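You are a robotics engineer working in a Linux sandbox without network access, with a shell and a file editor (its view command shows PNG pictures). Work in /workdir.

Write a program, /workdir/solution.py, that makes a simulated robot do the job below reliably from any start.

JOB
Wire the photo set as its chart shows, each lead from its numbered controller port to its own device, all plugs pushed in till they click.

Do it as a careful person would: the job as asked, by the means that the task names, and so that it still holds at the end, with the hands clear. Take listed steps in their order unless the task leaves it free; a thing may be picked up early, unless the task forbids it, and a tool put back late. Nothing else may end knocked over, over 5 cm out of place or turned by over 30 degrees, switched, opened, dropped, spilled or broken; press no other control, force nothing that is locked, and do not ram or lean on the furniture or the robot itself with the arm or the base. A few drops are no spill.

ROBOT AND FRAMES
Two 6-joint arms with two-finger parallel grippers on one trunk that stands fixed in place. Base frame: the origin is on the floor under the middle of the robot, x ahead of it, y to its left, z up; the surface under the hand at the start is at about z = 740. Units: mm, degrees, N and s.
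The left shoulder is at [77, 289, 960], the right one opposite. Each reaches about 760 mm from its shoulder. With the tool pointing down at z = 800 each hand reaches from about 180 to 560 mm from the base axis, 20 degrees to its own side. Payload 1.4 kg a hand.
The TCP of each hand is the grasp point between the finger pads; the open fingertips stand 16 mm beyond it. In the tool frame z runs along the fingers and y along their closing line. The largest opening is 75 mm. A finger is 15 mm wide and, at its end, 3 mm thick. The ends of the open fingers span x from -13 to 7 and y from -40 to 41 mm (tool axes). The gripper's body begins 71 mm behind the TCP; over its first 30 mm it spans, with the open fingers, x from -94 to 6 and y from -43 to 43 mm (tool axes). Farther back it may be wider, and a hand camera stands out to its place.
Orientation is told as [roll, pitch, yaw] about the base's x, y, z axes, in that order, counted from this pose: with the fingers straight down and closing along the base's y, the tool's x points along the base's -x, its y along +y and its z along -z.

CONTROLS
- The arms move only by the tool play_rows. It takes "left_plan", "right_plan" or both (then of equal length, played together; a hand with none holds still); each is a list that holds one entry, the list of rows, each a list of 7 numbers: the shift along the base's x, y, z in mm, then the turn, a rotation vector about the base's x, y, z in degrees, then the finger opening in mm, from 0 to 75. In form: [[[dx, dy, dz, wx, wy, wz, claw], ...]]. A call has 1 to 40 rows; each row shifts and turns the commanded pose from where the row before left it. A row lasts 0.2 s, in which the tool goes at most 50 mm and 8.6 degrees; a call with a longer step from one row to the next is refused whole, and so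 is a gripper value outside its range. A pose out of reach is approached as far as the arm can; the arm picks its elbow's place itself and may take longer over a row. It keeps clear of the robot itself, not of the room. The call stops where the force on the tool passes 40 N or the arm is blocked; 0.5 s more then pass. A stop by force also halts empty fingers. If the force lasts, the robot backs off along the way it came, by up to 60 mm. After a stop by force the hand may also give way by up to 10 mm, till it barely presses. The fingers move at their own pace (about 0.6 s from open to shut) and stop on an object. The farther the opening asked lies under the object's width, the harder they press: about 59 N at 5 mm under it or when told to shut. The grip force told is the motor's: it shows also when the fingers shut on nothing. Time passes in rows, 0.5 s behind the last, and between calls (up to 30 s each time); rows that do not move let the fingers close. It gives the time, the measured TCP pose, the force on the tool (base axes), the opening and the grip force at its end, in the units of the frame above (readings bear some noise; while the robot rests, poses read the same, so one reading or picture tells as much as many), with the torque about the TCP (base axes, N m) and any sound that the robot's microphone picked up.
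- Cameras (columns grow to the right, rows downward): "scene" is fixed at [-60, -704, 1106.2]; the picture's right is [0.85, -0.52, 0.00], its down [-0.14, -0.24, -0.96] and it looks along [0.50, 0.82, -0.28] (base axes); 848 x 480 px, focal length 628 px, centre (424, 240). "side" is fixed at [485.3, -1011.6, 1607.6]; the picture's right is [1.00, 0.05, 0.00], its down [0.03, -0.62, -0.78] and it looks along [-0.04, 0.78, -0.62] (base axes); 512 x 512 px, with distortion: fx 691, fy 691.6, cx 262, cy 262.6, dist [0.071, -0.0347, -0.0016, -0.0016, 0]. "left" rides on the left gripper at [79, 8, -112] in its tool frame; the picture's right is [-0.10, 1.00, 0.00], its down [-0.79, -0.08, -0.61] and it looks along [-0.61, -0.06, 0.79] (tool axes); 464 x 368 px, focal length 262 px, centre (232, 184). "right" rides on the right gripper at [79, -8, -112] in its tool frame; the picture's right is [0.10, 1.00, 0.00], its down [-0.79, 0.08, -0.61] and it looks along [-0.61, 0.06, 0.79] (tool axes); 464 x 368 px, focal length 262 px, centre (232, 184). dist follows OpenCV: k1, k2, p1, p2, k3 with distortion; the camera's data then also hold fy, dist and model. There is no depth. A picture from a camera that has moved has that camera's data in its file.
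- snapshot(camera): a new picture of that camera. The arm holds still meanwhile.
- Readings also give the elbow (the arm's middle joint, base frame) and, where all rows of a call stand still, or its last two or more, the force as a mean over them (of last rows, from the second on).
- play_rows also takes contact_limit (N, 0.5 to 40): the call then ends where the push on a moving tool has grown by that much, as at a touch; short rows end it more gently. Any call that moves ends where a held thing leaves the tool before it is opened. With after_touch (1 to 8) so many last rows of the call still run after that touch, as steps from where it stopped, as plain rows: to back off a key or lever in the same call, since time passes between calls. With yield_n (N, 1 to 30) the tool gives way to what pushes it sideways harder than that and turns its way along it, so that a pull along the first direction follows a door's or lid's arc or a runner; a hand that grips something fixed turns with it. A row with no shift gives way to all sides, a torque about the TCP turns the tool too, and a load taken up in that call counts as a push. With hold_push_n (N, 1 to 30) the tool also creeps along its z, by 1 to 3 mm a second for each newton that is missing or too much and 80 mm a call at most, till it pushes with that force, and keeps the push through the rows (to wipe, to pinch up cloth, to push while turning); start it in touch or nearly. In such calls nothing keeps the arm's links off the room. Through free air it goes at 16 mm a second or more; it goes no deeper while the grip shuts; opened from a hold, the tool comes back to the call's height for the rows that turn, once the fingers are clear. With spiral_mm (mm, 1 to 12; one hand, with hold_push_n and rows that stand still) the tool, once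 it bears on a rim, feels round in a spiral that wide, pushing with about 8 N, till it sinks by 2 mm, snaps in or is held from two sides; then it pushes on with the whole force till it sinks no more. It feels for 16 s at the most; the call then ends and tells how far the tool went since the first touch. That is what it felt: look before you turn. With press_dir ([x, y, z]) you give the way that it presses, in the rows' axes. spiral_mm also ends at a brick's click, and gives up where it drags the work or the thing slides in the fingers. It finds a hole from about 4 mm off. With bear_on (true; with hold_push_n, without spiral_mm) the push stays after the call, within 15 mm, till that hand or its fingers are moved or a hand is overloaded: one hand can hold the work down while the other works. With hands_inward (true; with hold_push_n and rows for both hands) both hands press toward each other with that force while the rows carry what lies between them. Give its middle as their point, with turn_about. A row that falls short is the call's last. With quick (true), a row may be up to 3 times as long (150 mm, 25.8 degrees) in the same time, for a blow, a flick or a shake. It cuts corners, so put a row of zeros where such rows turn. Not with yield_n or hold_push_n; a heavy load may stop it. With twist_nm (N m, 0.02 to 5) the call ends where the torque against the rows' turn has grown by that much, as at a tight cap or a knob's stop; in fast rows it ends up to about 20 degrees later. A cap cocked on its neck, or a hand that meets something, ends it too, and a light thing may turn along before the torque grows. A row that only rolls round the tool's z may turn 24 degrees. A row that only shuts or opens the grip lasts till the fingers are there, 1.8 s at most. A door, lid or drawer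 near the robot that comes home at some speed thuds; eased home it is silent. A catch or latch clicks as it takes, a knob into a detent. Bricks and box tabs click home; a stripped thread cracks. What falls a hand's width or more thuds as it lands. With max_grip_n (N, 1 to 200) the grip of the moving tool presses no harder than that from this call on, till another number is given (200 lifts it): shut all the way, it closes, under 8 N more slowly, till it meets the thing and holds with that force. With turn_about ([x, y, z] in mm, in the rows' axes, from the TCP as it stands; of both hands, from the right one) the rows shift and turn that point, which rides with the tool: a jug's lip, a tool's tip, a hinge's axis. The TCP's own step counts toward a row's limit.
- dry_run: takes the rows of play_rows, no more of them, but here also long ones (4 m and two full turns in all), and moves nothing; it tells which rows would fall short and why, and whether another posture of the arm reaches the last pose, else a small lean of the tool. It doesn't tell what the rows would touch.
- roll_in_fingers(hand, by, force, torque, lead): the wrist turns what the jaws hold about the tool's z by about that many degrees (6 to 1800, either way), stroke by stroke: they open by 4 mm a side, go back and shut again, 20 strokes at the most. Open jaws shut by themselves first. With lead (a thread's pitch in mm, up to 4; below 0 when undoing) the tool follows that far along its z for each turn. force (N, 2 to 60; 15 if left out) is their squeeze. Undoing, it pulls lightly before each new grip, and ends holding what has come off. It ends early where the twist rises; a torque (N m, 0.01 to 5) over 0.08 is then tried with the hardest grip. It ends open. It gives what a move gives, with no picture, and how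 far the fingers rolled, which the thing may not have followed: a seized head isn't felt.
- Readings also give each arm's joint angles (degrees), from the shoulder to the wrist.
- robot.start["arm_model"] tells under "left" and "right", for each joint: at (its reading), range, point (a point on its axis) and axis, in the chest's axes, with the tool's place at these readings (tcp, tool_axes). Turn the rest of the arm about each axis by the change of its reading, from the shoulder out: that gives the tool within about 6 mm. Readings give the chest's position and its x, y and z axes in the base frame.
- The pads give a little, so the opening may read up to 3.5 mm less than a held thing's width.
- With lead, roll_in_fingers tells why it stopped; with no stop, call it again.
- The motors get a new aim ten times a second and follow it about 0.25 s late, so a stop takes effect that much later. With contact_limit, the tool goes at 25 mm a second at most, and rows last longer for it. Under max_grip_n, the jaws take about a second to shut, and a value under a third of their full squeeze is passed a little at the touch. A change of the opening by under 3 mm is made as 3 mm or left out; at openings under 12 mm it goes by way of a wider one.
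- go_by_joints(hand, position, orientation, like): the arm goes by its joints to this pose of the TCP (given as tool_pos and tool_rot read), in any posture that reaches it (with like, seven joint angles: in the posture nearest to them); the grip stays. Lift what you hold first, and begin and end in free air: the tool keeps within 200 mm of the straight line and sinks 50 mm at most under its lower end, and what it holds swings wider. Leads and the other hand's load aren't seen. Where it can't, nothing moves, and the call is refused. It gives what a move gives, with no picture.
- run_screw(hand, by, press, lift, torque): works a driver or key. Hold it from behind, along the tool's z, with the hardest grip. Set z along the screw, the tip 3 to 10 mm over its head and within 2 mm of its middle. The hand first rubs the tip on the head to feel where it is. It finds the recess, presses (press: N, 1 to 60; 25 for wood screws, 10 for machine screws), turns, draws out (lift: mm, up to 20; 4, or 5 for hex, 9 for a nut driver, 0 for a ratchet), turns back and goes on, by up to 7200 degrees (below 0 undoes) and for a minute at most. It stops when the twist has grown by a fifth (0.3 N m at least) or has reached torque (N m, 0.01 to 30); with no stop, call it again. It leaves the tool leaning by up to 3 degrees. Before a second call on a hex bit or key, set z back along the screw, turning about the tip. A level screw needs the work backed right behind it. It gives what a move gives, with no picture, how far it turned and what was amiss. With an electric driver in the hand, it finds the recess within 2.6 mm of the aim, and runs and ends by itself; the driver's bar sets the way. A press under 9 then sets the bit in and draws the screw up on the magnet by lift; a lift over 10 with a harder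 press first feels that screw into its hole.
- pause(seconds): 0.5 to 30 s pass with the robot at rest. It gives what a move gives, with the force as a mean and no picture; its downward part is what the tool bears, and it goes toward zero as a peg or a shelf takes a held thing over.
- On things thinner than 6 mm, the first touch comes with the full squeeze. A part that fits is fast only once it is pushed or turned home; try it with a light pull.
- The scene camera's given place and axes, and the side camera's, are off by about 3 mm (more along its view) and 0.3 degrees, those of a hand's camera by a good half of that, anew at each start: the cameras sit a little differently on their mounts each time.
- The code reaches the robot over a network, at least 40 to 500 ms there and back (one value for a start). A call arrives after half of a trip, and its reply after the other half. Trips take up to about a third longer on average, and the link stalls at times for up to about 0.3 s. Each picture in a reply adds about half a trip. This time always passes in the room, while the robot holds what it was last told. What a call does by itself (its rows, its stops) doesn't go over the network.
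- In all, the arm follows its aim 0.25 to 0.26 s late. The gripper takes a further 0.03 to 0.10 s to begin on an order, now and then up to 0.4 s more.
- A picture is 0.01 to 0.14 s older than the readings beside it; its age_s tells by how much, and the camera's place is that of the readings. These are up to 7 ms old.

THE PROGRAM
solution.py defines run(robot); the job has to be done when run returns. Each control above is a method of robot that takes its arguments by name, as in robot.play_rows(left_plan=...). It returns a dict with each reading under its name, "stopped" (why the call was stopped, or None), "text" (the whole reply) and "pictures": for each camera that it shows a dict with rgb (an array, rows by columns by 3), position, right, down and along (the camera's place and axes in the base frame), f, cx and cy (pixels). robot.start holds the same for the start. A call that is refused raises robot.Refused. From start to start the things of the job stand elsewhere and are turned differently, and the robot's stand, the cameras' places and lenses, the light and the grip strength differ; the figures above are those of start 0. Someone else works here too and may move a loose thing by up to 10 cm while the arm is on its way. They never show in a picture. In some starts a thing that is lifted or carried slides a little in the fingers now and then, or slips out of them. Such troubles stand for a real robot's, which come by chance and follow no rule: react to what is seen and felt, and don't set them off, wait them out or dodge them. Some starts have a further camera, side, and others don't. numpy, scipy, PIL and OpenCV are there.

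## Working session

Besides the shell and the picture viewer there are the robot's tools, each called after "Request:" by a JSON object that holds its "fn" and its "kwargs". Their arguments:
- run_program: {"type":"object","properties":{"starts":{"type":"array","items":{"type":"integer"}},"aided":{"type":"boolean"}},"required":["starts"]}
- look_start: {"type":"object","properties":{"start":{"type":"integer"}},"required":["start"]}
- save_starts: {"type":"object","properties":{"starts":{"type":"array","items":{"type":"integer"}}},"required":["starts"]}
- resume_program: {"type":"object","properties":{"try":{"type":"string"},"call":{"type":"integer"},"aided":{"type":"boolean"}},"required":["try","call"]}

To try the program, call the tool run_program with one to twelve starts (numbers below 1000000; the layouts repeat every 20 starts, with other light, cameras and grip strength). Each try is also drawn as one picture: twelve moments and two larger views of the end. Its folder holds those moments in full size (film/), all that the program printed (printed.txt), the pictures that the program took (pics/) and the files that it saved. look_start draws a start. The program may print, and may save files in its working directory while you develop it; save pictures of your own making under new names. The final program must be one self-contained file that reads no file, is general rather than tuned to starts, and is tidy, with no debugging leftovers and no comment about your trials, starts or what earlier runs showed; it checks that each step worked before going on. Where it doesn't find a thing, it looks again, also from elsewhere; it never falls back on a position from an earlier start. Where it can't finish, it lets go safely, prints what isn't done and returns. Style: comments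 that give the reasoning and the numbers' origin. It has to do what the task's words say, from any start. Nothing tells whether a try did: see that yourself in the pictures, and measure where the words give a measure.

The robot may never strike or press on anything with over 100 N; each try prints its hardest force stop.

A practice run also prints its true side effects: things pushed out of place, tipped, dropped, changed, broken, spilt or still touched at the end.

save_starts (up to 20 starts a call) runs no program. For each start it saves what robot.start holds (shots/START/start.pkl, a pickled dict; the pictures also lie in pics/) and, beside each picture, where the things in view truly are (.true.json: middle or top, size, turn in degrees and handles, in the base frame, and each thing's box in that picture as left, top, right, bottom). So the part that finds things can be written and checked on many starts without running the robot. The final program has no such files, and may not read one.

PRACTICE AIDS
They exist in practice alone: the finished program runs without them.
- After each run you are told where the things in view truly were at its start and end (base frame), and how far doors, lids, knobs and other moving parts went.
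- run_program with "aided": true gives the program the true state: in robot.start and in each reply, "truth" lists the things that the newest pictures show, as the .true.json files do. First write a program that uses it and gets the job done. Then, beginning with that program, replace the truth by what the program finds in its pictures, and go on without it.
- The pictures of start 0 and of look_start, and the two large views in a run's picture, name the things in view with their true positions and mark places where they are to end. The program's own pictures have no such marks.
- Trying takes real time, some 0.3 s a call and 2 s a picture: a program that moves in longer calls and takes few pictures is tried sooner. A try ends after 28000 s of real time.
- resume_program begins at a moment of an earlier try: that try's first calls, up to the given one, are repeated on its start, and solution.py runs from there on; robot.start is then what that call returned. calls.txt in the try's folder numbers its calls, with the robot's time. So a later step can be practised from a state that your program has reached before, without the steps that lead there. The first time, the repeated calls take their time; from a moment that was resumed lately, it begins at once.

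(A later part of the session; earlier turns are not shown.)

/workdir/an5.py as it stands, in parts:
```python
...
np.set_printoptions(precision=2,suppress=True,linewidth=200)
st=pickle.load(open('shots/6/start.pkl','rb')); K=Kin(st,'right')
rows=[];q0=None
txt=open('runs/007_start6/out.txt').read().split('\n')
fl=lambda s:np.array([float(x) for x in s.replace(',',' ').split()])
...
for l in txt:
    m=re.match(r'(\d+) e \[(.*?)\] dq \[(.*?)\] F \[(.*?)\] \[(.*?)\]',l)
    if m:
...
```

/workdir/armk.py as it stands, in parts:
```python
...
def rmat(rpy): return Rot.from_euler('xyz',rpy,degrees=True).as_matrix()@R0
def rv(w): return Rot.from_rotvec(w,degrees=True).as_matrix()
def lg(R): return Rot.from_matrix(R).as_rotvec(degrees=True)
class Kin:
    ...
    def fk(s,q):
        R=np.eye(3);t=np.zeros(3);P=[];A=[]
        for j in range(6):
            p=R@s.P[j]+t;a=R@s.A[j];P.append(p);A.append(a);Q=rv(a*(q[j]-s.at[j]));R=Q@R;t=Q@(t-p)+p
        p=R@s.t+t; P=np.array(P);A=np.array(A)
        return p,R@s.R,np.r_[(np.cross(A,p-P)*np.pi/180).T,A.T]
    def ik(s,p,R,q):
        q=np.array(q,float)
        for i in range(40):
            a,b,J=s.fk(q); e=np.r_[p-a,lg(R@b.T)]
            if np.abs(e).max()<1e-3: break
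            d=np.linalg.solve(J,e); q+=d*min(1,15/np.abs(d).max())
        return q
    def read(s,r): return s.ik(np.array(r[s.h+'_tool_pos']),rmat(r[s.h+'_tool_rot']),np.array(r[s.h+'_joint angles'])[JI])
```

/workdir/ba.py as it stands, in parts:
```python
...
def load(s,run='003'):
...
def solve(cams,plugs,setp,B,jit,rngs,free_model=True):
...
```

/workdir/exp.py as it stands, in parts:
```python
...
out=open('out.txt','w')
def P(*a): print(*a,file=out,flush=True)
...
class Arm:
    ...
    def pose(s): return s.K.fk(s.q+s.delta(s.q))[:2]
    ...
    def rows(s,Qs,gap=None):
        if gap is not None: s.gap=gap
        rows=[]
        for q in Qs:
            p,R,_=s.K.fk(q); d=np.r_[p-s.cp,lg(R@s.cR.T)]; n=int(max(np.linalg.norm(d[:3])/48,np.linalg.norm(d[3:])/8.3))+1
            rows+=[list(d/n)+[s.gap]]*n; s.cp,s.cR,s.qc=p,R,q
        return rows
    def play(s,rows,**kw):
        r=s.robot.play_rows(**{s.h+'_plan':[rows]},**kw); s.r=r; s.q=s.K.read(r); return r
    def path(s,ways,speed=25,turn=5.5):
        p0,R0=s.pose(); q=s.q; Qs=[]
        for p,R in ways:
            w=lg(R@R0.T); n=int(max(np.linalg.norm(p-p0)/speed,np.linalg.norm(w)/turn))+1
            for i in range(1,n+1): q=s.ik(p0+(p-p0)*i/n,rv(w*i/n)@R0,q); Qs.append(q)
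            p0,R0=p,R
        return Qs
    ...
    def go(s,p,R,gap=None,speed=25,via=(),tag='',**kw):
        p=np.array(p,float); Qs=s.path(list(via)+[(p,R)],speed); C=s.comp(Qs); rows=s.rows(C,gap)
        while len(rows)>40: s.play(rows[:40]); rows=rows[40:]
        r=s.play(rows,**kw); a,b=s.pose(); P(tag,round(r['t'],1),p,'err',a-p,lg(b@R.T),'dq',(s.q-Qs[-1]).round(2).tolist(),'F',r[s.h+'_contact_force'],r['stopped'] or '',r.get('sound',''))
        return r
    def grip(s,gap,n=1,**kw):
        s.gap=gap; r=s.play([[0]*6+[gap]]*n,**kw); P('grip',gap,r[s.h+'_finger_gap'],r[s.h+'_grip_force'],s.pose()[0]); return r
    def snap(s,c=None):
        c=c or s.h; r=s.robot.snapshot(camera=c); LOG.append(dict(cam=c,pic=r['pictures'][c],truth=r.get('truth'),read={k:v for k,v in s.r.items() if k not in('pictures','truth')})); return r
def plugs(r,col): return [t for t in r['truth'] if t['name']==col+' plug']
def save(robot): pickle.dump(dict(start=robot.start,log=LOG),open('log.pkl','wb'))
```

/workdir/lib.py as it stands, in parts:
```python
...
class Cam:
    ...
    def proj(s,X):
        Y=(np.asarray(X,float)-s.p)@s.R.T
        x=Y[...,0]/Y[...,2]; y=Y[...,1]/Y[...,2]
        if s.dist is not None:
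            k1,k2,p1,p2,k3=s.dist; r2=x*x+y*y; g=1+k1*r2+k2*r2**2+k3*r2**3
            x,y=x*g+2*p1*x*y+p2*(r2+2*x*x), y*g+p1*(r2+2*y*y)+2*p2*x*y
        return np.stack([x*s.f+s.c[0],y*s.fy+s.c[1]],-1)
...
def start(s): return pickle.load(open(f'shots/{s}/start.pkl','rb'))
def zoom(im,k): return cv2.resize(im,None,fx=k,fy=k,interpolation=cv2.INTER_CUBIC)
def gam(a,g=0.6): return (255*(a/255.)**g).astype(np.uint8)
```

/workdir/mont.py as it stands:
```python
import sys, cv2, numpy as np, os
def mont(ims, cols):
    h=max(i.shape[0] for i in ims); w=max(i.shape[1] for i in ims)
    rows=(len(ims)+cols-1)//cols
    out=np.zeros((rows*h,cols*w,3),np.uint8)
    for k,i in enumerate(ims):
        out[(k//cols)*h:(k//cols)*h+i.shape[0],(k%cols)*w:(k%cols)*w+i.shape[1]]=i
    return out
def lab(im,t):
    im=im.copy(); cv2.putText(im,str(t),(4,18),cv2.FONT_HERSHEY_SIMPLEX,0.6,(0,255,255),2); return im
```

```bash
cd /workdir; ls runs/009_start6/film runs/009_start6/pics | head -60; python - <<'E'
from lib import *
D=pickle.load(open('runs/009_start6/log.pkl','rb'))
ims=[]
for i in (3,4,6,7,8,12,13,16,17):
    e=D['log'][i]; im=e['pic']['rgb'][...,::-1]
    im=im[40:190,157:307][::-1,::-1] if e['cam'] in('left','right') else im[190:340,420:570]
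    ims.append(lab(gam(zoom(np.ascontiguousarray(im),3),0.6),i))
cv2.imwrite('view/a.png',mont(ims,3))
E
```

```text
runs/009_start6/film:
00_0s.png
01_17s.png
02_35s.png
03_53s.png
04_70s.png
05_81s.png
06_106s.png
07_126s.png
08_154s.png
09_186s.png
10_244s.png
11_282s.png

runs/009_start6/pics:
000_left.json
000_left.png
000_right.json
000_right.png
000_scene.json
000_scene.png
000_side.json
000_side.png
004_right.json
004_right.png
013_right.json
013_right.png
015_right.json
015_right.png
017_right.json
017_right.png
034_right.json
034_right.png
035_scene.json
035_scene.png
037_right.json
037_right.png
039_right.json
039_right.png
042_right.json
042_right.png
045_right.json
045_right.png
054_right.json
054_right.png
056_right.json
056_right.png
059_right.json
059_right.png
076_right.json
076_right.png
077_scene.json
077_scene.png
079_right.json
079_right.png
081_right.json
081_right.png
083_right.json
083_right.png
087_right.json
```

View /workdir/view/a.png

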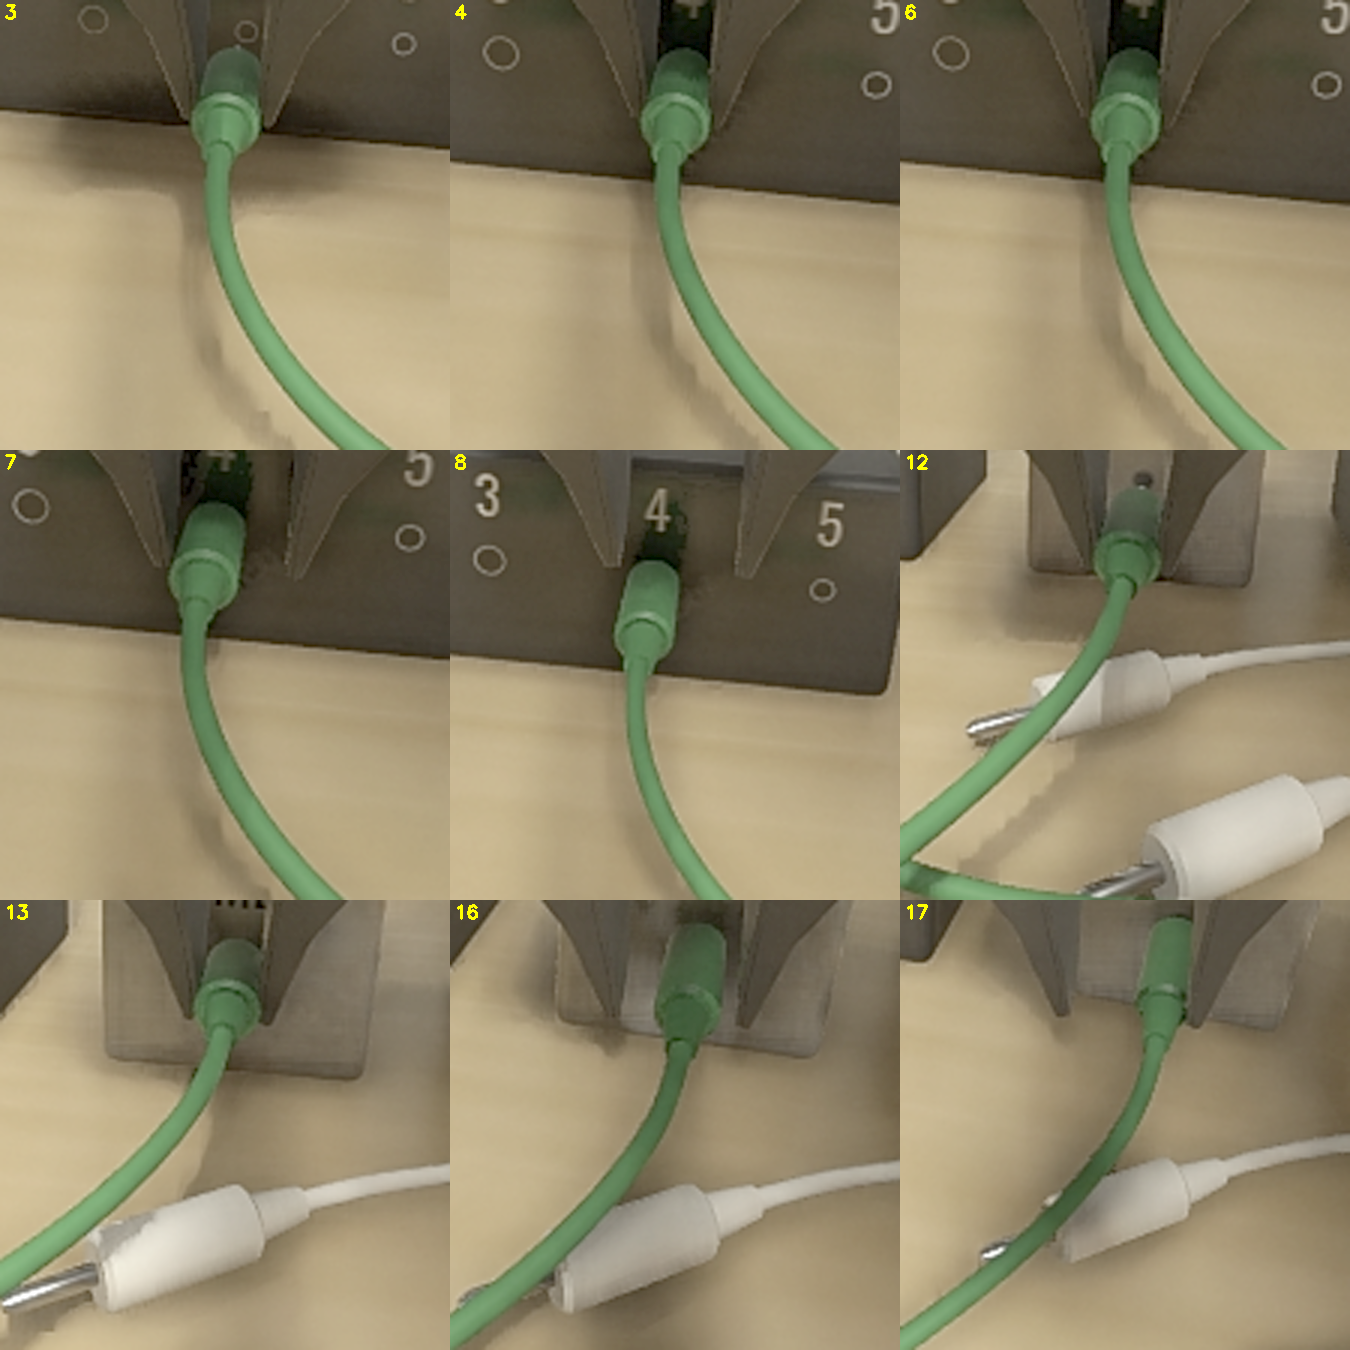

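View /workdir/runs/009_start6/film.png

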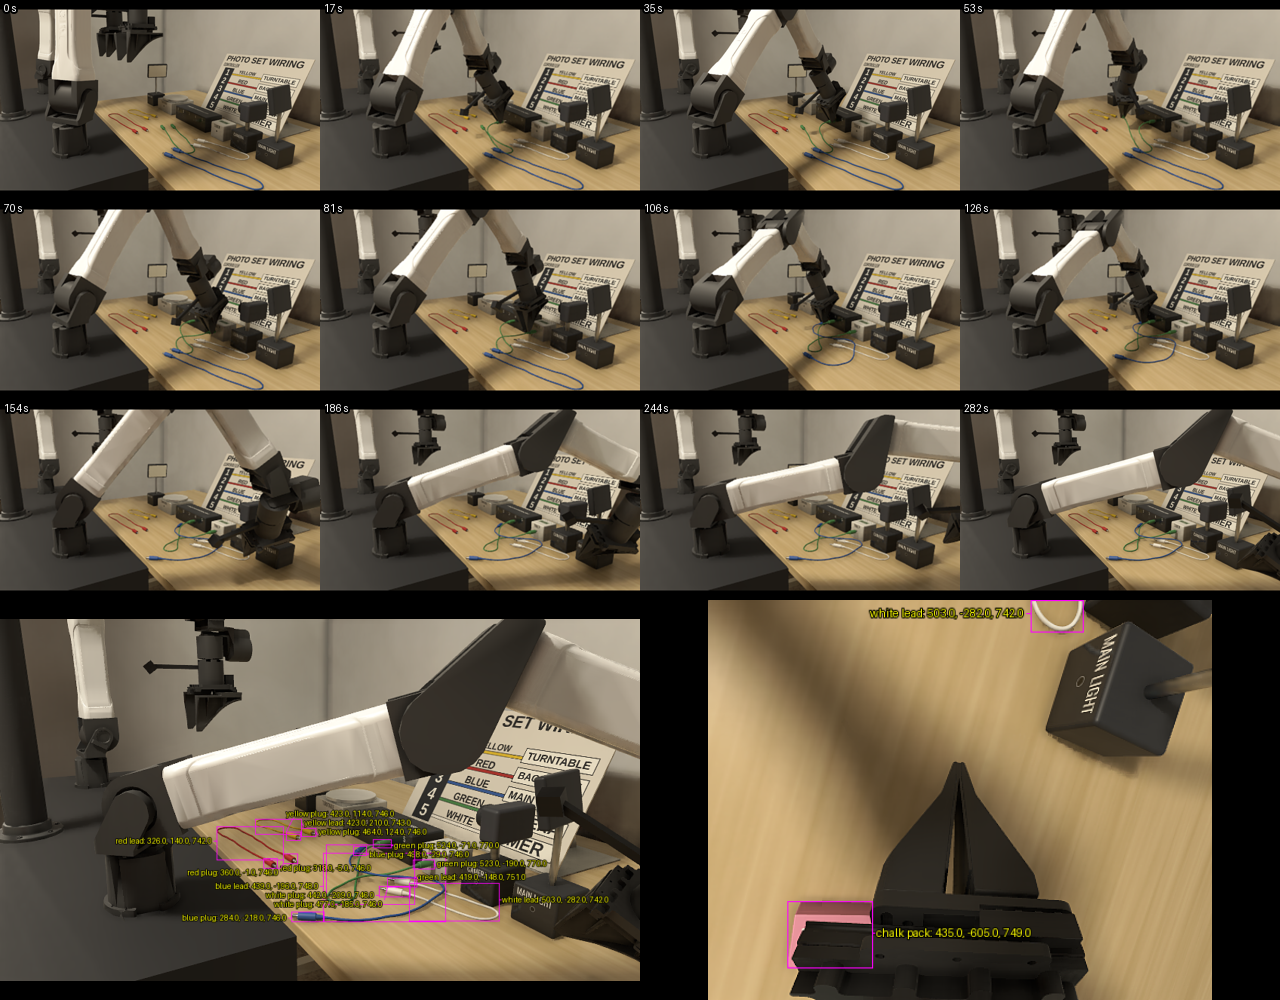

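```bash
cd /workdir; python - <<'E'
from lib import *
im=cv2.imread('runs/009_start6/film/11_282s.png'); print(im.shape)
D=pickle.load(open('runs/009_start6/log.pkl','rb'))
c=Cam(D['start']['pictures']['scene']); u=c.proj([[530,-71,770],[530,-190,770]]); print(u)
ims=[]
for a in u:
    x,y=a.astype(int); ims.append(gam(zoom(im[y-35:y+35,x-45:x+45],8),0.5))
cv2.imwrite('view/a.png',mont(ims,2))
E
grep -n -i "sound\|click" runs/009_start6/out.txt runs/008_start6/out.txt| head
```

```text
(400, 640, 3)
[[511.14917385 298.86052611]
 [567.09823564 326.11580178]]
```

View /workdir/view/a.png

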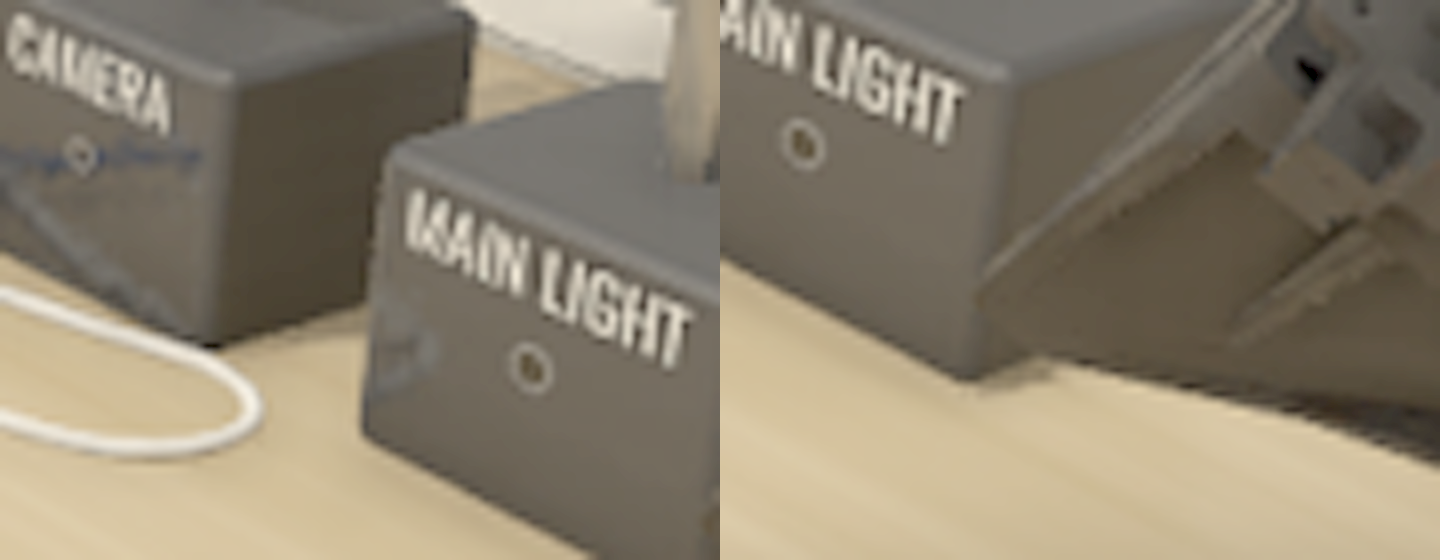

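```bash
cd /workdir; python - <<'E'
from lib import *
im=cv2.imread('runs/009_start6/film/11_282s.png')
D=pickle.load(open('runs/009_start6/log.pkl','rb'))
c=Cam(D['start']['pictures']['scene']); u=(c.proj([[530,-71,770],[530,-190,770]])-[424,240])*400/480+[320,200]
ims=[]
for a in u:
    x,y=a.astype(int); ims.append(gam(zoom(im[y-28:y+28,x-36:x+36],9),0.5))
cv2.imwrite('view/a.png',mont(ims,2))
E
```

```text
(no output)
```

View /workdir/view/a.png

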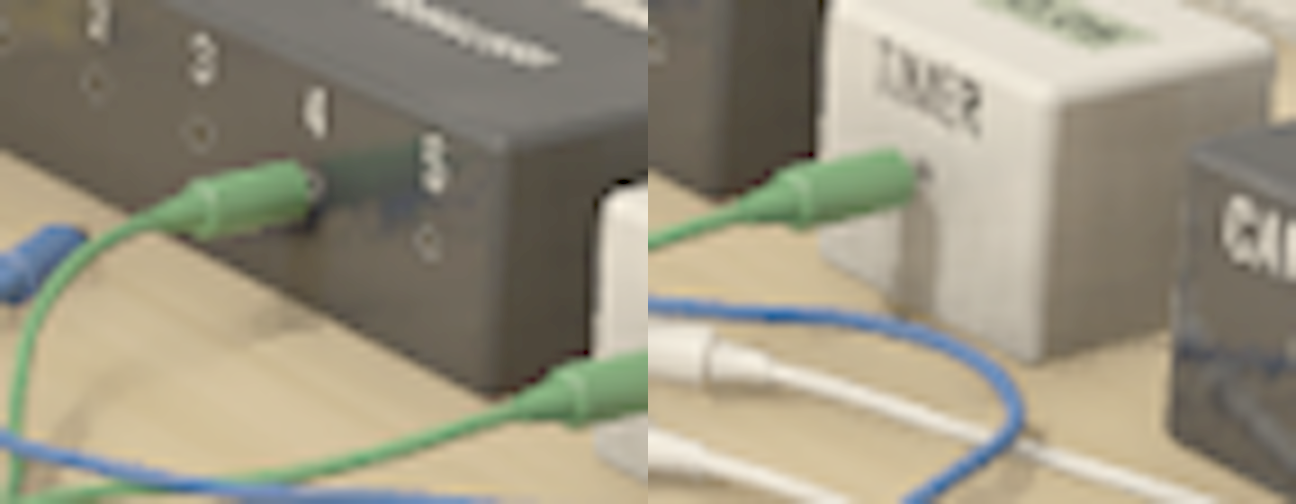

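```bash
cd /workdir; cat > an7.py <<'E'
from armk import *
import pickle,re
np.set_printoptions(precision=2,suppress=True,linewidth=200)
st=pickle.load(open('shots/6/start.pkl','rb')); K=Kin(st,'right')
fl=lambda s:np.array([float(x) for x in s.replace(',',' ').split()])
D=[]
poses=[([526.5,-90,773.6],[0,-50,0]),([526.5,10,773.6],[0,-50,0]),([373.9,-100.6,752.2],[0,-35,60])]
k=0
for l in open('runs/007_start6/out.txt'):
    m=re.match(r'(\d+) e \[(.*?)\] dq \[(.*?)\] F \[(.*?)\] \[(.*?)\]',l)
    if m and k<27:
        p,rpy=poses[k//9]; k+=1
        q=K.ik(np.array(p),rmat(rpy),K.at)+fl(m[3]); D.append((q,fl(m[2]),fl(m[4]),fl(m[5])))
k=0
for l in open('runs/009_start6/out.txt'):
    m=re.match(r'PUSH.* e \[(.*?)\] I .* F \[(.*?)\]',l)
    if m and k<19:
        q=K.ik(np.array([520,-70 if k<10 else -190,782.]),rmat([0,-35,0]),K.at); k+=1; D.append((q,fl(m[1]),fl(m[2]),None))
for w in (1e-3,0.1,0.3,1,3,10,1000):
    A=[];b=[]
    for q,e,F,M in D:
        J=K.fk(q)[2].copy(); J[:3]*=180/np.pi/1000
        G=np.linalg.solve(J@J.T+np.diag([0,0,0,1,1,1])/w**2+1e-9*np.eye(6),J)
        A.append(-(G*np.radians(e))[:3]); b.append(F)
    A=np.concatenate(A);b=np.concatenate(b); x=np.linalg.lstsq(A,b,rcond=None)[0]; print(w,x,(A@x-b).std())
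    if w==1e-3: R=(A@x-b).reshape(-1,3)
print(R)
E
python an7.py; ls runs/005_start6; cat runs/005_start6/solution.py
```

```text
0.001 [  84.55   89.37  112.09   -5.36   -5.99 -407.17] 2.3337161650186085
0.1 [  84.86   89.35  111.68   -5.08   -6.72 -370.08] 2.334530126366495
0.3 [ 84.14  89.03 108.49  -3.48 -14.19 -92.  ] 2.316202409500045
1 [ 58.86  82.12  87.18  -2.88 -68.42  83.95] 1.7730205965097365
3 [ 55.61  71.91  62.2    3.81 -17.52  -5.42] 1.698484676688634
10 [71.03 68.16 54.39  4.48 -0.13 -5.97] 1.8047159454686075
1000 [72.81 67.55 53.26  4.47  1.39 -5.72] 1.8293507889008553
[[-2.85 -1.72 -0.24]
 [-2.97  0.03  2.33]
 [-1.31  0.47  1.66]
 [-0.49 -0.14  0.16]
 [-1.8  -0.9   1.28]
 [ 1.03 -0.51 -0.53]
 [-1.03 -1.91 -0.95]
 [-1.7  -2.76 -2.59]
 [ 0.88 -0.81 -3.37]
 [-0.99  0.35  0.59]
 [-3.07 -0.99  1.77]
 [-0.4   1.47  0.85]
 [ 0.59  2.47  0.72]
 [ 0.79  1.97  0.06]
 [ 1.58  1.43  0.01]
 [ 3.88  2.32 -1.65]
 [ 1.82  0.69 -2.67]
 [ 1.95 -0.66 -2.69]
 [ 0.52 -0.21 -1.66]
 [-0.08 -0.16  0.05]
 [ 0.23  0.6   0.12]
 [ 0.82 -0.06  0.65]
 [ 0.57 -1.69  3.94]
 [-0.64 -1.02  2.43]
 [-0.61 -1.12  1.97]
 [ 0.95 -1.09  1.29]
 [ 0.04 -2.22  3.62]
 [ 2.76  0.49 -8.78]
 [ 3.83  2.13  1.04]
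 [ 0.07  1.82  4.15]
 [ 2.37  1.24  4.57]
 [ 3.83  2.29  3.92]
 [ 0.63  0.11  3.11]
 [ 2.34 -0.09  5.37]
 [ 3.24  1.78  5.67]
 [ 3.51  1.17  3.63]
 [ 4.7   0.99  3.38]
 [ 0.04  0.76 -5.78]
 [-2.26 -0.56  0.16]
 [-2.68  0.73  7.78]
 [-4.37 -1.23  6.32]
 [-0.3   0.86  3.6 ]
 [-0.12 -1.47  4.03]
 [-0.67  0.27  3.98]
 [-0.86 -0.29  4.38]
 [ 2.06 -0.55  2.27]]
calls.txt
film
film.png
log.pkl
pics
printed.txt
solution.py
import sys; sys.path.insert(0,'/workdir')
from armk import *
import pickle
def run(robot):
    st=robot.start; log=[]; rng=np.random.default_rng(1)
    K={h:Kin(st,h) for h in('left','right')}
    cmd={h:[np.array(st[h+'_tool_pos']),rmat(st[h+'_tool_rot'])] for h in K}
    q0={h:K[h].ik(np.array([430,s*190,830.]),rmat([0,-30,0]),K[h].at) for h,s in(('left',1),('right',-1))}
    def go(Q,n,wait=0,tag=''):
        pl={}
        for h in K:
            p,R,_=K[h].fk(Q[h]); d=p-cmd[h][0]; w=lg(R@cmd[h][1].T); cmd[h]=[p,R]
            pl[h+'_plan']=[[list(d/n)+list(w/n)+[12]]*n+[[0]*6+[12]]*wait]
        r=robot.play_rows(**pl); log.append(dict(Q={h:Q[h].copy() for h in K},n=n,wait=wait,tag=tag,r={k:v for k,v in r.items() if k!='pictures'}))
    go(q0,12,2)
    sg=np.array([1,1,-1,1,1,1.])
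    a=0
    for tgt,step,n in[(5,.5,1),(-5,.5,1),(3,1,1),(-3,1,3),(4,7,10),(-4,8,10),(4,8,2),(-4,8,2),(0,4,1)]:
        while abs(a-tgt)>1e-6:
            a+=np.clip(tgt-a,-step,step); go({h:q0[h]+a*sg*[.6,.6,1,1,1,1] for h in K},n,tag='ramp')
    for k in range(30):
        go({h:q0[h]+rng.uniform(-3.5,3.5,6) for h in K},int(rng.choice([2,3,6])),tag='rand')
    pickle.dump(dict(start=st,log=log),open('log.pkl','wb'))
```

```bash
cd /workdir; python - <<'E'
s=open('exp.py').read()
s=s.replace("""s.r=r; s.q=s.K.read(r); return r""","""s.r=r; s.q=s.K.read(r)
        ex=[(k,r[k]) for k in r if not k.startswith(('left','right','chest')) and k not in('stopped','text','t','truth','pictures','stops so far')]
        if ex: P('EXTRA',ex)
        if r['stopped']: s.qc=s.q.copy(); s.cp,s.cR=s.K.fk(s.q)[:2]
        return r""")
open('exp.py','w').write(s)
E
cat > solution.py <<'E'
import sys; sys.path.insert(0,'/workdir')
from exp import *
def run(robot):
    ba=pickle.load(open('/workdir/ba6.pkl','rb'))
    L=Arm(robot,'left',ba['K']['left']); A=Arm(robot,'right',ba['K']['right'])
    L.go([280,330,980],rmat([0,0,0]))
    kp=np.array([80,80,80,15,10,10.]); ex=np.array([1.,0,0])
    for col,idx,S,hl,roll,mode in[('green',1,[541.5,-70,769.],25,0,0),('green',0,[541.5,-70+40-161,769.],25,0,1),('blue',1,[541.5,-30,769],23,0,0)]:
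        S=np.array(S)
        t=plugs(robot.start,col)[idx]
        A.go(np.array(t['centre'])+[0,0,120],rmat([0,-20,60]),30)
        t=min(plugs(A.snap(),col),key=lambda u:np.linalg.norm(np.subtract(u['centre'],t['centre'])))
        yaw=t['yaw']+90; d=np.array([np.cos(np.radians(yaw)),np.sin(np.radians(yaw)),0])
        G=np.array([-2,0,13.8]); R=rmat([0,-35,yaw]); g=np.array(t['centre'])+d*(21-hl); g[2]=745.75
        A.go(g-R@G+[0,0,50],R,30)
        A.go(g-R@G+[0,0,15],R,speed=8)
        A.go(g-R@G+[0,0,-2],R,speed=4)
        A.grip(0); p,R1=A.pose()
        A.go(p+[0,0,50],R1,speed=10)
        R=rv([roll,0,0])@rmat([0,-35,0]); tips=[]
        def meas():
            r=A.snap(); p,R1=A.pose(); t=min(plugs(r,col),key=lambda t:np.linalg.norm(t['centre']-p)); a=np.radians(t['yaw']+90); c=np.array(t['centre']); c[2]=(c[2]+sum(t['foot_top_z']))/3
            e=np.radians(t['tilt']-90); d=np.array([np.cos(a)*np.cos(e),np.sin(a)*np.cos(e),np.sin(e)]); P(t,R1.T@(c-p)); return R1.T@(c+hl*d-p)
        for k in range(3):
            A.go(S-[80-k*9.3,0,-20+k*2.3],R); tips.append(meas())
        tip=np.mean(tips[1:],0); P('tip',tips)
        def T(): p,R1=A.pose(); return p+R1@tip-S
        for oy in(-1,1.5,-3.5,4,-6):
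            o=np.array([0,oy,1.5])
            A.go(S+o-R@tip-ex*22,R,speed=12)
            A.go(S+o-R@tip-ex*3,R,speed=5); a=T()
            A.go(S+o-R@tip+ex*14,R,speed=5); b=T()
            P('PECK',o[1:],a,b,A.r['right_contact_force'])
            if b[0]>1.3: break
            p,R1=A.pose(); A.go(p-ex*(b[0]+8),R1,speed=6)
        else: P('no hole'); continue
        p,R1=A.pose(); t0=p+R1@tip; meas()
        def cmd(W,w=np.zeros(3)):
            Rw=rv(w)@R; q0=A.ik(t0+ex*6-Rw@tip,Rw); J=A.K.fk(q0)[2]; Jv=(J[:3]+np.cross(J[3:].T,R@tip).T*np.pi/180)*180/np.pi/1000
            return q0+np.degrees(Jv.T@W/kp)
        for F in (5,10,15,20,25):
            c0=A.qc; c1=cmd(ex*F); th=np.arange(1,21)*np.pi/5; amp=np.minimum(1,np.minimum(np.arange(1,21),np.arange(19,-1,-1))/3)
            if mode==0: W=[cmd(ex*F,5*a*np.array([0,np.cos(t),np.sin(t)])) for t,a in zip(th,amp)]
            else: W=[cmd(ex*F+6*a*np.array([0,np.cos(t),np.sin(t)])) for t,a in zip(th,amp)]
            for nm,Q in(('PUSH',[c0+(c1-c0)*k/3 for k in(1,2,3)]),('WIG',W)):
                r=A.play(A.rows(Q)[:40]); p,R1=A.pose()
                P(nm,F,'T',T(),'rot',lg(R1@R.T),'e',A.qc-A.q,'F',r['right_contact_force'],r['right_moment'],r['stopped'] or ''); meas()
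        A.play(A.rows([A.qc+(cmd(ex*0)-A.qc)*k/4 for k in(1,2,3,4)])); P('relaxed',T()); meas()
        A.grip(22); meas(); p,R1=A.pose(); A.go(p-R1[:,2]*30,R1,speed=10); meas(); A.go(p+[-60,0,80],R1); A.snap('scene')
    save(robot)
E
cat > o.sh <<'E'
grep -vE " err " runs/$1*/out.txt | grep -vE "^(left|right|chest)" | sed "s/'size': \[[^]]*\], //; s/'name'://; s/'foot_top_z'//; s/'centre'//"
E
```

```text
(no output)
```

Request:
{"fn": "run_program", "kwargs": {"starts": [6], "aided": true}}

```text
start 6: the program ran to its end; ended at 166 s after 128 calls; force stops 0; side effects: photo blue b is still touched; photo green is still touched; picture: runs/010_start6/film.png
truly, at the start (base frame, mm): yellow lead middle [423.0, 210.0, 743.0]; yellow plug middle [423.0, 114.0, 746.0], turned -167.0 degrees; yellow plug middle [464.0, 124.0, 746.0], turned -167.0 degrees; red lead middle [326.0, 140.0, 742.0]; red plug middle [318.0, -5.0, 746.0], turned -175.0 degrees; red plug middle [360.0, -1.0, 746.0], turned -175.0 degrees; blue lead middle [402.0, -349.0, 742.0]; blue plug middle [331.0, -222.0, 746.0], turned 21.0 degrees; blue plug middle [370.0, -207.0, 746.0], turned 21.0 degrees; green lead middle [421.0, -142.0, 742.0]; green plug middle [428.0, -15.0, 746.0], turned -11.0 degrees; green plug middle [469.0, -23.0, 746.0], turned -11.0 degrees; white lead middle [503.0, -282.0, 742.0]; white plug middle [442.0, -209.0, 746.0], turned 34.0 degrees; white plug middle [477.0, -185.0, 746.0], turned 34.0 degrees
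truly, at the end (base frame, mm): yellow lead middle [423.0, 210.0, 743.0]; yellow plug middle [423.0, 114.0, 746.0], turned -167.0 degrees; yellow plug middle [464.0, 124.0, 746.0], turned -167.0 degrees; red lead middle [326.0, 140.0, 742.0]; red plug middle [318.0, -5.0, 746.0], turned -175.0 degrees; red plug middle [360.0, -1.0, 746.0], turned -175.0 degrees; blue lead middle [407.0, -205.0, 745.0]; blue plug middle [283.0, -205.0, 746.0], turned 14.0 degrees; blue plug middle [511.0, -40.0, 758.0], turned -89.0 degrees; green lead middle [481.0, -79.0, 761.0]; green plug middle [524.0, -190.0, 770.0], turned -92.0 degrees; green plug middle [529.0, -70.0, 770.0], turned -90.0 degrees; white lead middle [503.0, -279.0, 742.0]; white plug middle [449.0, -201.0, 746.0], turned 32.0 degrees; white plug middle [477.0, -185.0, 746.0], turned 34.0 degrees; wiring chart middle [815.0, -85.0, 873.0], turned -90.0 degrees
```

```bash
cd /workdir; sh o.sh 010
```

```text
grip 0 10.9 55.2 [469.  -34.8 756.2]
{ 'green plug', : [475.0, -71.0, 779.0], 'yaw': -90.0, 'tilt': 91, : [773.0, 785.0]} [-3.8 -3.  16.3]
{ 'green plug', : [483.0, -70.0, 777.0], 'yaw': -91.0, 'tilt': 91, : [771.0, 783.0]} [-3.8 -0.5 15.8]
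{ 'green plug', : [492.0, -70.0, 775.0], 'yaw': -90.0, 'tilt': 90, : [769.0, 781.0]} [-3.3  0.1 15.3]
tip [array([-24.4,  -3.5,  30.5]), array([-24.5,  -0.6,  29.8]), array([-23.7,   0.2,  29.7])]
PECK [-1.   1.5] [-1.8 -0.6  2.7] [ 3.9 -2.   0.2] [-12.7, -4.4, 4.1]
{ 'green plug', : [519.0, -71.0, 771.0], 'yaw': -89.0, 'tilt': 88, : [764.0, 777.0]} [-2.8  1.1 14.1]
PUSH 5 T [ 5.7 -2.6  1.7] rot [-1.1  1.5  0.5] e [-1.  -0.6  0.2 -7.   2.   0.3] F [-0.2, 2.8, 0.8] [-0.02, 0.25, 0.1] 
{ 'green plug', : [520.0, -71.0, 771.0], 'yaw': -89.0, 'tilt': 89, : [764.0, 777.0]} [-1.4  1.6 14.8]
WIG 5 T [ 8.9 -3.   1.7] rot [-0.9  0.1 -0.9] e [-1.2 -0.7 -0.4 -5.3  0.8 -0.9] F [-3.1, 2.8, 0.6] [-0.08, 0.09, -0.07] 
{ 'green plug', : [523.0, -70.0, 770.0], 'yaw': -91.0, 'tilt': 90, : [764.0, 776.0]} [-1.2  2.3 14.6]
PUSH 10 T [10.2 -3.7  2.5] rot [-1. -0. -1.] e [-2.  -1.3 -1.3 -9.3  2.8 -0.7] F [-6.0, 2.7, -1.0] [-0.14, 0.17, -0.1] 
{ 'green plug', : [523.0, -70.0, 770.0], 'yaw': -90.0, 'tilt': 90, : [764.0, 776.0]} [ 0.3  3.  14.5]
WIG 10 T [11.8 -3.9  2.7] rot [-0.8 -0.1 -1.5] e [-1.9 -1.5 -0.9 -9.4  2.7 -1.2] F [-5.9, 1.6, -0.7] [-0.11, 0.14, -0.08] 
{ 'green plug', : [525.0, -70.0, 770.0], 'yaw': -91.0, 'tilt': 89, : [764.0, 776.0]} [ 0.1  3.  14.8]
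PUSH 15 T [12.9 -4.6  3.3] rot [-1.  -0.3 -1.2] e [ -2.6  -2.1  -2.1 -13.1   4.8  -0.7] F [-12.0, 2.3, -1.5] [-0.09, 0.23, -0.11] 
{ 'green plug', : [525.0, -70.0, 770.0], 'yaw': -90.0, 'tilt': 89, : [764.0, 776.0]} [ 1.3  3.8 14.5]
WIG 15 T [14.7 -4.8  3.7] rot [-0.5 -0.8 -1.6] e [ -2.5  -2.   -2.5 -12.2   4.9  -1. ] F [-9.8, 2.8, -2.7] [-0.11, 0.27, -0.12] 
{ 'green plug', : [527.0, -70.0, 770.0], 'yaw': -91.0, 'tilt': 90, : [764.0, 776.0]} [ 1.3  3.8 14.8]
PUSH 20 T [16.1 -5.4  4.6] rot [-0.6 -1.  -1.6] e [ -3.2  -2.6  -3.5 -16.1   6.8  -0.9] F [-12.4, 3.7, -3.5] [-0.06, 0.25, -0.04] 
{ 'green plug', : [527.0, -70.0, 770.0], 'yaw': -91.0, 'tilt': 90, : [764.0, 776.0]} [ 2.8  4.4 14.6]
EXTRA [('heard', 'snap')]
WIG 20 T [17.8 -5.5  4.9] rot [-0.1 -1.1 -2. ] e [ -3.   -2.7  -3.3 -15.9   7.1  -1.3] F [-13.2, 1.7, -4.8] [-0.11, 0.38, -0.07] 
{ 'green plug', : [529.0, -70.0, 770.0], 'yaw': -91.0, 'tilt': 89, : [764.0, 776.0]} [ 2.8  4.2 15. ]
PUSH 25 T [18.9 -6.5  5.5] rot [-0.3 -1.3 -1.7] e [ -3.7  -3.2  -4.5 -19.6   9.1  -0.9] F [-18.4, 2.2, -5.3] [-0.06, 0.29, -0.01] 
{ 'green plug', : [529.0, -70.0, 770.0], 'yaw': -91.0, 'tilt': 89, : [764.0, 777.0]} [ 3.8  5.3 14.4]
WIG 25 T [19.  -6.6  5.5] rot [ 0.1 -1.2 -2.2] e [ -3.7  -3.2  -4.5 -19.7   9.3  -1.4] F [-15.7, 2.2, -6.2] [-0.16, 0.44, -0.03] 
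{ 'green plug', : [529.0, -70.0, 770.0], 'yaw': -91.0, 'tilt': 89, : [764.0, 776.0]} [ 4.1  5.2 14.7]
relaxed [13.5 -1.9  1.5]
{ 'green plug', : [529.0, -70.0, 770.0], 'yaw': -90.0, 'tilt': 89, : [764.0, 776.0]} [-2.5  1.4 15.2]
grip 22 22.1 0.2 [517.5 -70.6 780.9]
{ 'green plug', : [529.0, -70.0, 770.0], 'yaw': -90.0, 'tilt': 89, : [764.0, 776.0]} [-3.1  0.7 15.6]
{ 'green plug', : [529.0, -70.0, 770.0], 'yaw': -90.0, 'tilt': 89, : [764.0, 776.0]} [-3.9 -0.7 43.4]
grip 0 10.9 55.0 [425.5 -26.5 756.1]
{ 'green plug', : [473.0, -189.0, 777.0], 'yaw': -90.0, 'tilt': 90, : [771.0, 783.0]} [-4.9  1.4 15.2]
{ 'green plug', : [484.0, -190.0, 776.0], 'yaw': -91.0, 'tilt': 90, : [770.0, 782.0]} [-4.4  1.9 15.6]
{ 'green plug', : [493.0, -190.0, 774.0], 'yaw': -90.0, 'tilt': 90, : [768.0, 780.0]} [-4.5  2.5 15.8]
tip [array([-25.3,   1.2,  29.6]), array([-24.8,   1.7,  30.1]), array([-25. ,   2.5,  30.2])]
PECK [-1.   1.5] [-2.7 -1.1  1. ] [ 0.1 -0.1 -0.9] [-13.7, -0.7, 6.8]
PECK [1.5 1.5] [-1.6  2.2  2.4] [ 2.7  0.4 -0.2] [-12.4, -2.3, 5.8]
{ 'green plug', : [519.0, -190.0, 771.0], 'yaw': -90.0, 'tilt': 88, : [764.0, 777.0]} [-4.7  2.7 14.9]
PUSH 5 T [ 4.2 -0.3  1. ] rot [-0.9  1.9  0.1] e [-0.6 -0.4 -0.1 -7.8  0.8  0.1] F [-0.3, 2.7, 2.6] [0.01, 0.17, 0.05] 
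{ 'green plug', : [519.0, -190.0, 771.0], 'yaw': -90.0, 'tilt': 88, : [764.0, 777.0]} [-2.9  3.4 15. ]
WIG 5 T [ 6.6 -0.4  1.1] rot [-0.6  0.9  0. ] e [-0.5 -0.4 -0.7 -6.1  0.8  0.2] F [-2.0, 1.1, 1.7] [-0.03, 0.14, -0.03] 
{ 'green plug', : [522.0, -190.0, 770.0], 'yaw': -90.0, 'tilt': 89, : [764.0, 776.0]} [-3.2  3.6 15.6]
PUSH 10 T [ 7.9 -0.7  2. ] rot [-0.5  0.6  0. ] e [ -0.8  -1.   -2.1 -10.1   2.    0.2] F [-6.1, 0.4, -0.4] [-0.09, 0.3, 0.06] 
{ 'green plug', : [522.0, -190.0, 770.0], 'yaw': -90.0, 'tilt': 89, : [764.0, 776.0]} [-1.8  3.8 15.5]
WIG 10 T [ 8.6 -0.7  2. ] rot [-0.4  0.5 -0. ] e [ -0.8  -1.1  -2.1 -10.    2.    0.2] F [-8.9, 1.7, 0.0] [-0.05, 0.1, 0.03] 
{ 'green plug', : [523.0, -190.0, 770.0], 'yaw': -90.0, 'tilt': 89, : [764.0, 776.0]} [-2.1  3.8 15.6]
PUSH 15 T [ 9.6 -1.2  3. ] rot [-0.4  0.2 -0.1] e [ -1.1  -1.7  -3.5 -14.    3.1   0.2] F [-12.0, 0.2, -1.5] [-0.05, 0.41, 0.04] 
{ 'green plug', : [523.0, -190.0, 770.0], 'yaw': -90.0, 'tilt': 89, : [764.0, 776.0]} [-0.7  4.3 15.7]
WIG 15 T [10.1 -1.1  3.1] rot [-0.3  0.2 -0.2] e [ -1.1  -1.8  -3.4 -14.    3.1   0.2] F [-11.8, 0.0, -1.8] [0.03, 0.14, 0.07] 
{ 'green plug', : [523.0, -190.0, 770.0], 'yaw': -90.0, 'tilt': 89, : [764.0, 776.0]} [-0.2  4.1 15.5]
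PUSH 20 T [11.1 -1.1  3.9] rot [-0.3 -0.1 -0.3] e [ -1.5  -2.4  -4.8 -18.    4.1   0.1] F [-15.2, 0.2, -3.1] [-0.04, 0.45, 0.08] 
{ 'green plug', : [523.0, -190.0, 770.0], 'yaw': -90.0, 'tilt': 89, : [764.0, 776.0]} [ 1.   4.1 15.5]
WIG 20 T [11.6 -1.2  4. ] rot [-0.2 -0.1 -0.4] e [ -1.5  -2.4  -4.7 -18.1   4.1  -0. ] F [-17.2, 1.1, -3.2] [0.05, 0.12, 0.06] 
{ 'green plug', : [524.0, -190.0, 770.0], 'yaw': -90.0, 'tilt': 89, : [764.0, 777.0]} [ 0.5  4.1 15.6]
PUSH 25 T [13.1 -1.7  4.9] rot [-0.2 -0.4 -0.4] e [ -1.8  -3.1  -6.  -22.1   5.2   0.1] F [-22.3, -0.9, -5.5] [0.04, 0.35, 0.08] 
{ 'green plug', : [524.0, -190.0, 770.0], 'yaw': -90.0, 'tilt': 89, : [764.0, 777.0]} [ 2.1  4.6 15.3]
WIG 25 T [13.6 -1.7  5. ] rot [-0.2 -0.4 -0.5] e [ -1.7  -3.1  -5.9 -22.2   5.3   0.1] F [-20.1, 0.2, -4.0] [0.05, 0.13, 0.12] 
{ 'green plug', : [524.0, -190.0, 771.0], 'yaw': -90.0, 'tilt': 89, : [764.0, 777.0]} [ 2.4  4.6 14.9]
relaxed [8.1 2.  0.7]
{ 'green plug', : [524.0, -190.0, 771.0], 'yaw': -90.0, 'tilt': 89, : [764.0, 777.0]} [-4.2  1.2 14.9]
grip 22 22.1 0.1 [ 512.8 -191.   781.3]
{ 'green plug', : [524.0, -190.0, 771.0], 'yaw': -90.0, 'tilt': 89, : [764.0, 777.0]} [-3.2  1.  15.1]
{ 'green plug', : [524.0, -190.0, 771.0], 'yaw': -90.0, 'tilt': 89, : [764.0, 777.0]} [-0.9 -0.3 43.5]
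grip 0 10.9 54.9 [ 372.9 -218.2  755.7]
{ 'blue plug', : [472.0, -35.0, 778.0], 'yaw': -89.0, 'tilt': 90, : [772.0, 784.0]} [-1.7 -3.6 14.9]
{ 'blue plug', : [478.0, -35.0, 774.0], 'yaw': -90.0, 'tilt': 90, : [768.0, 780.0]} [-1.8 -0.6 14.4]
{ 'blue plug', : [493.0, -33.0, 775.0], 'yaw': -90.0, 'tilt': 91, : [769.0, 781.0]} [-2.5 -0.1 14.7]
tip [array([-20.6,  -3.8,  28.1]), array([-20.7,  -0.4,  27.4]), array([-21.6,  -0.1,  27.5])]
PECK [-1.   1.5] [-7.3 -4.5  0.3] [-0.6 -6.5 -6.9] [-13.4, -7.2, 2.0]
PECK [1.5 1.5] [-6.  -3.8  0.6] [-0.7 -6.  -6.3] [-13.4, -7.5, 1.7]
PECK [-3.5  1.5] [-5.3 -5.8  1.6] [-0.6 -7.2 -5.8] [-11.6, -6.9, 3.0]
PECK [4.  1.5] [-7.8 -2.2 -0.8] [-0.9 -4.6 -6.7] [-12.8, -7.6, 2.1]
PECK [-6.   1.5] [-4.8 -7.1  1.7] [-0.4 -8.3 -5.5] [-12.4, -6.4, 2.3]
no hole
```

```bash
cd /workdir; tail -32 runs/010_start6/out.txt | cut -c1-200
```

```text
{'name': 'blue plug', 'centre': [472.0, -35.0, 778.0], 'size': [12.0, 11.0, 46.0], 'yaw': -89.0, 'tilt': 90, 'foot_top_z': [772.0, 784.0]} [-1.7 -3.6 14.9]
 138.9 [470.8 -30.  786.7] err [-2.4 -4.1 -1.9] [-0.7  0.4 -0.5] dq [-0.05, -0.04, 0.34, 0.58, 0.53, 0.27] F [-8.9, -6.4, 1.7]  
{'name': 'blue plug', 'centre': [478.0, -35.0, 774.0], 'size': [12.0, 11.0, 46.0], 'yaw': -90.0, 'tilt': 90, 'foot_top_z': [768.0, 780.0]} [-1.8 -0.6 14.4]
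 139.9 [480.1 -30.  784.4] err [ 2.4 -2.8  1.1] [-0.5 -0.1 -0.1] dq [-0.31, 0.07, -0.43, 0.45, 0.25, -0.46] F [-8.1, -6.6, 1.6]  
{'name': 'blue plug', 'centre': [493.0, -33.0, 775.0], 'size': [12.0, 11.0, 46.0], 'yaw': -90.0, 'tilt': 91, 'foot_top_z': [769.0, 781.0]} [-2.5 -0.1 14.7]
tip [array([-20.6,  -3.8,  28.1]), array([-20.7,  -0.4,  27.4]), array([-21.6,  -0.1,  27.5])]
 140.9 [486.4 -30.7 780.9] err [-0.2 -2.4  0.1] [-0.6  0.1  0.1] dq [-0.1, -0.05, -0.03, 0.41, 0.24, -0.37] F [-8.5, -6.7, 2.2]  
 142.3 [505.4 -30.7 780.9] err [-4.1 -3.6 -0.5] [-1.2  1.1  0.6] dq [-0.01, -0.13, -0.09, 1.52, 0.02, -0.74] F [-10.0, -6.5, 2.7]  
 143.9 [522.4 -30.7 780.9] err [-14.   -5.7  -6.5] [-2.2  3.2  1. ] dq [0.28, 0.14, 0.06, 3.5, -0.33, -0.67] F [-13.4, -7.2, 2.0]  
PECK [-1.   1.5] [-7.3 -4.5  0.3] [-0.6 -6.5 -6.9] [-13.4, -7.2, 2.0]
 145.0 [501.  -36.4 774.3] err [-1.8  0.2 -6.3] [-0.6  0.8  0.4] dq [0.12, 1.03, -0.63, 0.45, -0.09, -0.26] F [9.7, 6.6, -2.7]  
 146.0 [486.4 -28.2 780.9] err [-3.2 -2.7 -5.8] [-1.2  1.1  0.7] dq [0.0, 0.74, -0.36, 0.97, -0.09, -0.79] F [7.4, 5.2, -1.9]  
 147.6 [505.4 -28.2 780.9] err [-2.9 -5.3 -0.4] [-1.2  0.9  0.3] dq [-0.2, -0.21, 0.09, 1.27, 0.17, -0.69] F [-10.3, -7.1, 1.5]  
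 149.2 [522.4 -28.2 780.9] err [-14.1  -7.5  -6. ] [-2.3  3.1  0.8] dq [0.2, -0.1, 0.43, 3.38, -0.11, -0.64] F [-13.4, -7.5, 1.7]  
PECK [1.5 1.5] [-6.  -3.8  0.6] [-0.7 -6.  -6.3] [-13.4, -7.5, 1.7]
 150.2 [501.  -35.7 774.8] err [-1.9 -0.6 -6.8] [-0.5  0.7 -0. ] dq [0.1, 1.0, -0.41, 0.29, 0.12, 0.07] F [8.9, 5.8, -2.4]  
 151.2 [486.4 -33.2 780.9] err [-2.2 -0.9 -5.5] [-0.8  0.8 -0.2] dq [0.15, 0.95, -0.75, 1.05, 0.33, 0.22] F [8.0, 5.9, -3.0]  
 152.9 [505.4 -33.2 780.9] err [-2.2 -2.3  0.4] [-0.8  0.7  0.3] dq [-0.02, -0.1, -0.25, 1.2, 0.06, -0.39] F [-9.1, -4.1, 1.3]  
 154.3 [522.4 -33.2 780.9] err [-14.   -3.9  -5.5] [-2.1  3.   0.9] dq [0.47, 0.1, -0.06, 3.51, -0.18, -0.46] F [-11.6, -6.9, 3.0]  
PECK [-3.5  1.5] [-5.3 -5.8  1.6] [-0.6 -7.2 -5.8] [-11.6, -6.9, 3.0]
 155.3 [501.  -37.1 775.4] err [-2.2 -0.2 -6.9] [-0.5  0.7 -0.2] dq [0.15, 0.98, -0.36, 0.28, 0.14, 0.3] F [9.8, 6.4, -3.7]  
 156.3 [486.4 -25.7 780.9] err [-2.4 -3.5 -5.7] [-1.3  0.7 -0.2] dq [0.08, 0.79, -0.39, 0.96, 0.7, -0.04] F [8.9, 5.5, -3.2]  
 157.9 [505.4 -25.7 780.9] err [-4.5 -5.9 -1.7] [-1.5  1.1 -0. ] dq [-0.07, -0.07, -0.0, 1.77, 0.49, -0.32] F [-10.1, -7.7, 1.9]  
 159.6 [522.4 -25.7 780.9] err [-14.3  -8.4  -6.4] [-2.3  3.   0.4] dq [0.14, -0.22, 0.8, 3.09, -0.0, -0.35] F [-12.8, -7.6, 2.1]  
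PECK [4.  1.5] [-7.8 -2.2 -0.8] [-0.9 -4.6 -6.7] [-12.8, -7.6, 2.1]
 160.6 [501.  -34.1 774.4] err [-1.6 -1.4 -6.7] [-0.6  0.7 -0.2] dq [0.04, 0.99, -0.43, 0.38, 0.21, 0.13] F [7.8, 4.7, -2.4]  
 161.6 [486.4 -35.7 780.9] err [-0.7 -0.2 -4.8] [-0.6  0.7 -0.1] dq [0.06, 1.01, -0.99, 0.98, 0.12, 0.14] F [8.8, 4.7, -2.7]  
 163.2 [505.4 -35.7 780.9] err [-1.7 -1.1  0.5] [-0.5  0.6  0.1] dq [0.02, -0.01, -0.39, 1.11, 0.02, -0.15] F [-8.9, -6.0, 1.6]  
 164.6 [522.4 -35.7 780.9] err [-13.8  -2.5  -5.2] [-1.8  3.2  1.1] dq [0.46, 0.16, -0.26, 3.58, -0.53, -0.42] F [-12.4, -6.4, 2.3]  
PECK [-6.   1.5] [-4.8 -7.1  1.7] [-0.4 -8.3 -5.5] [-12.4, -6.4, 2.3]
 165.6 [501.  -38.3 775.7] err [-0.4  0.1 -5.4] [-0.4  0.6 -0.2] dq [0.05, 1.06, -0.86, 0.56, 0.1, 0.25] F [9.0, 5.5, -2.7]  
no hole
```

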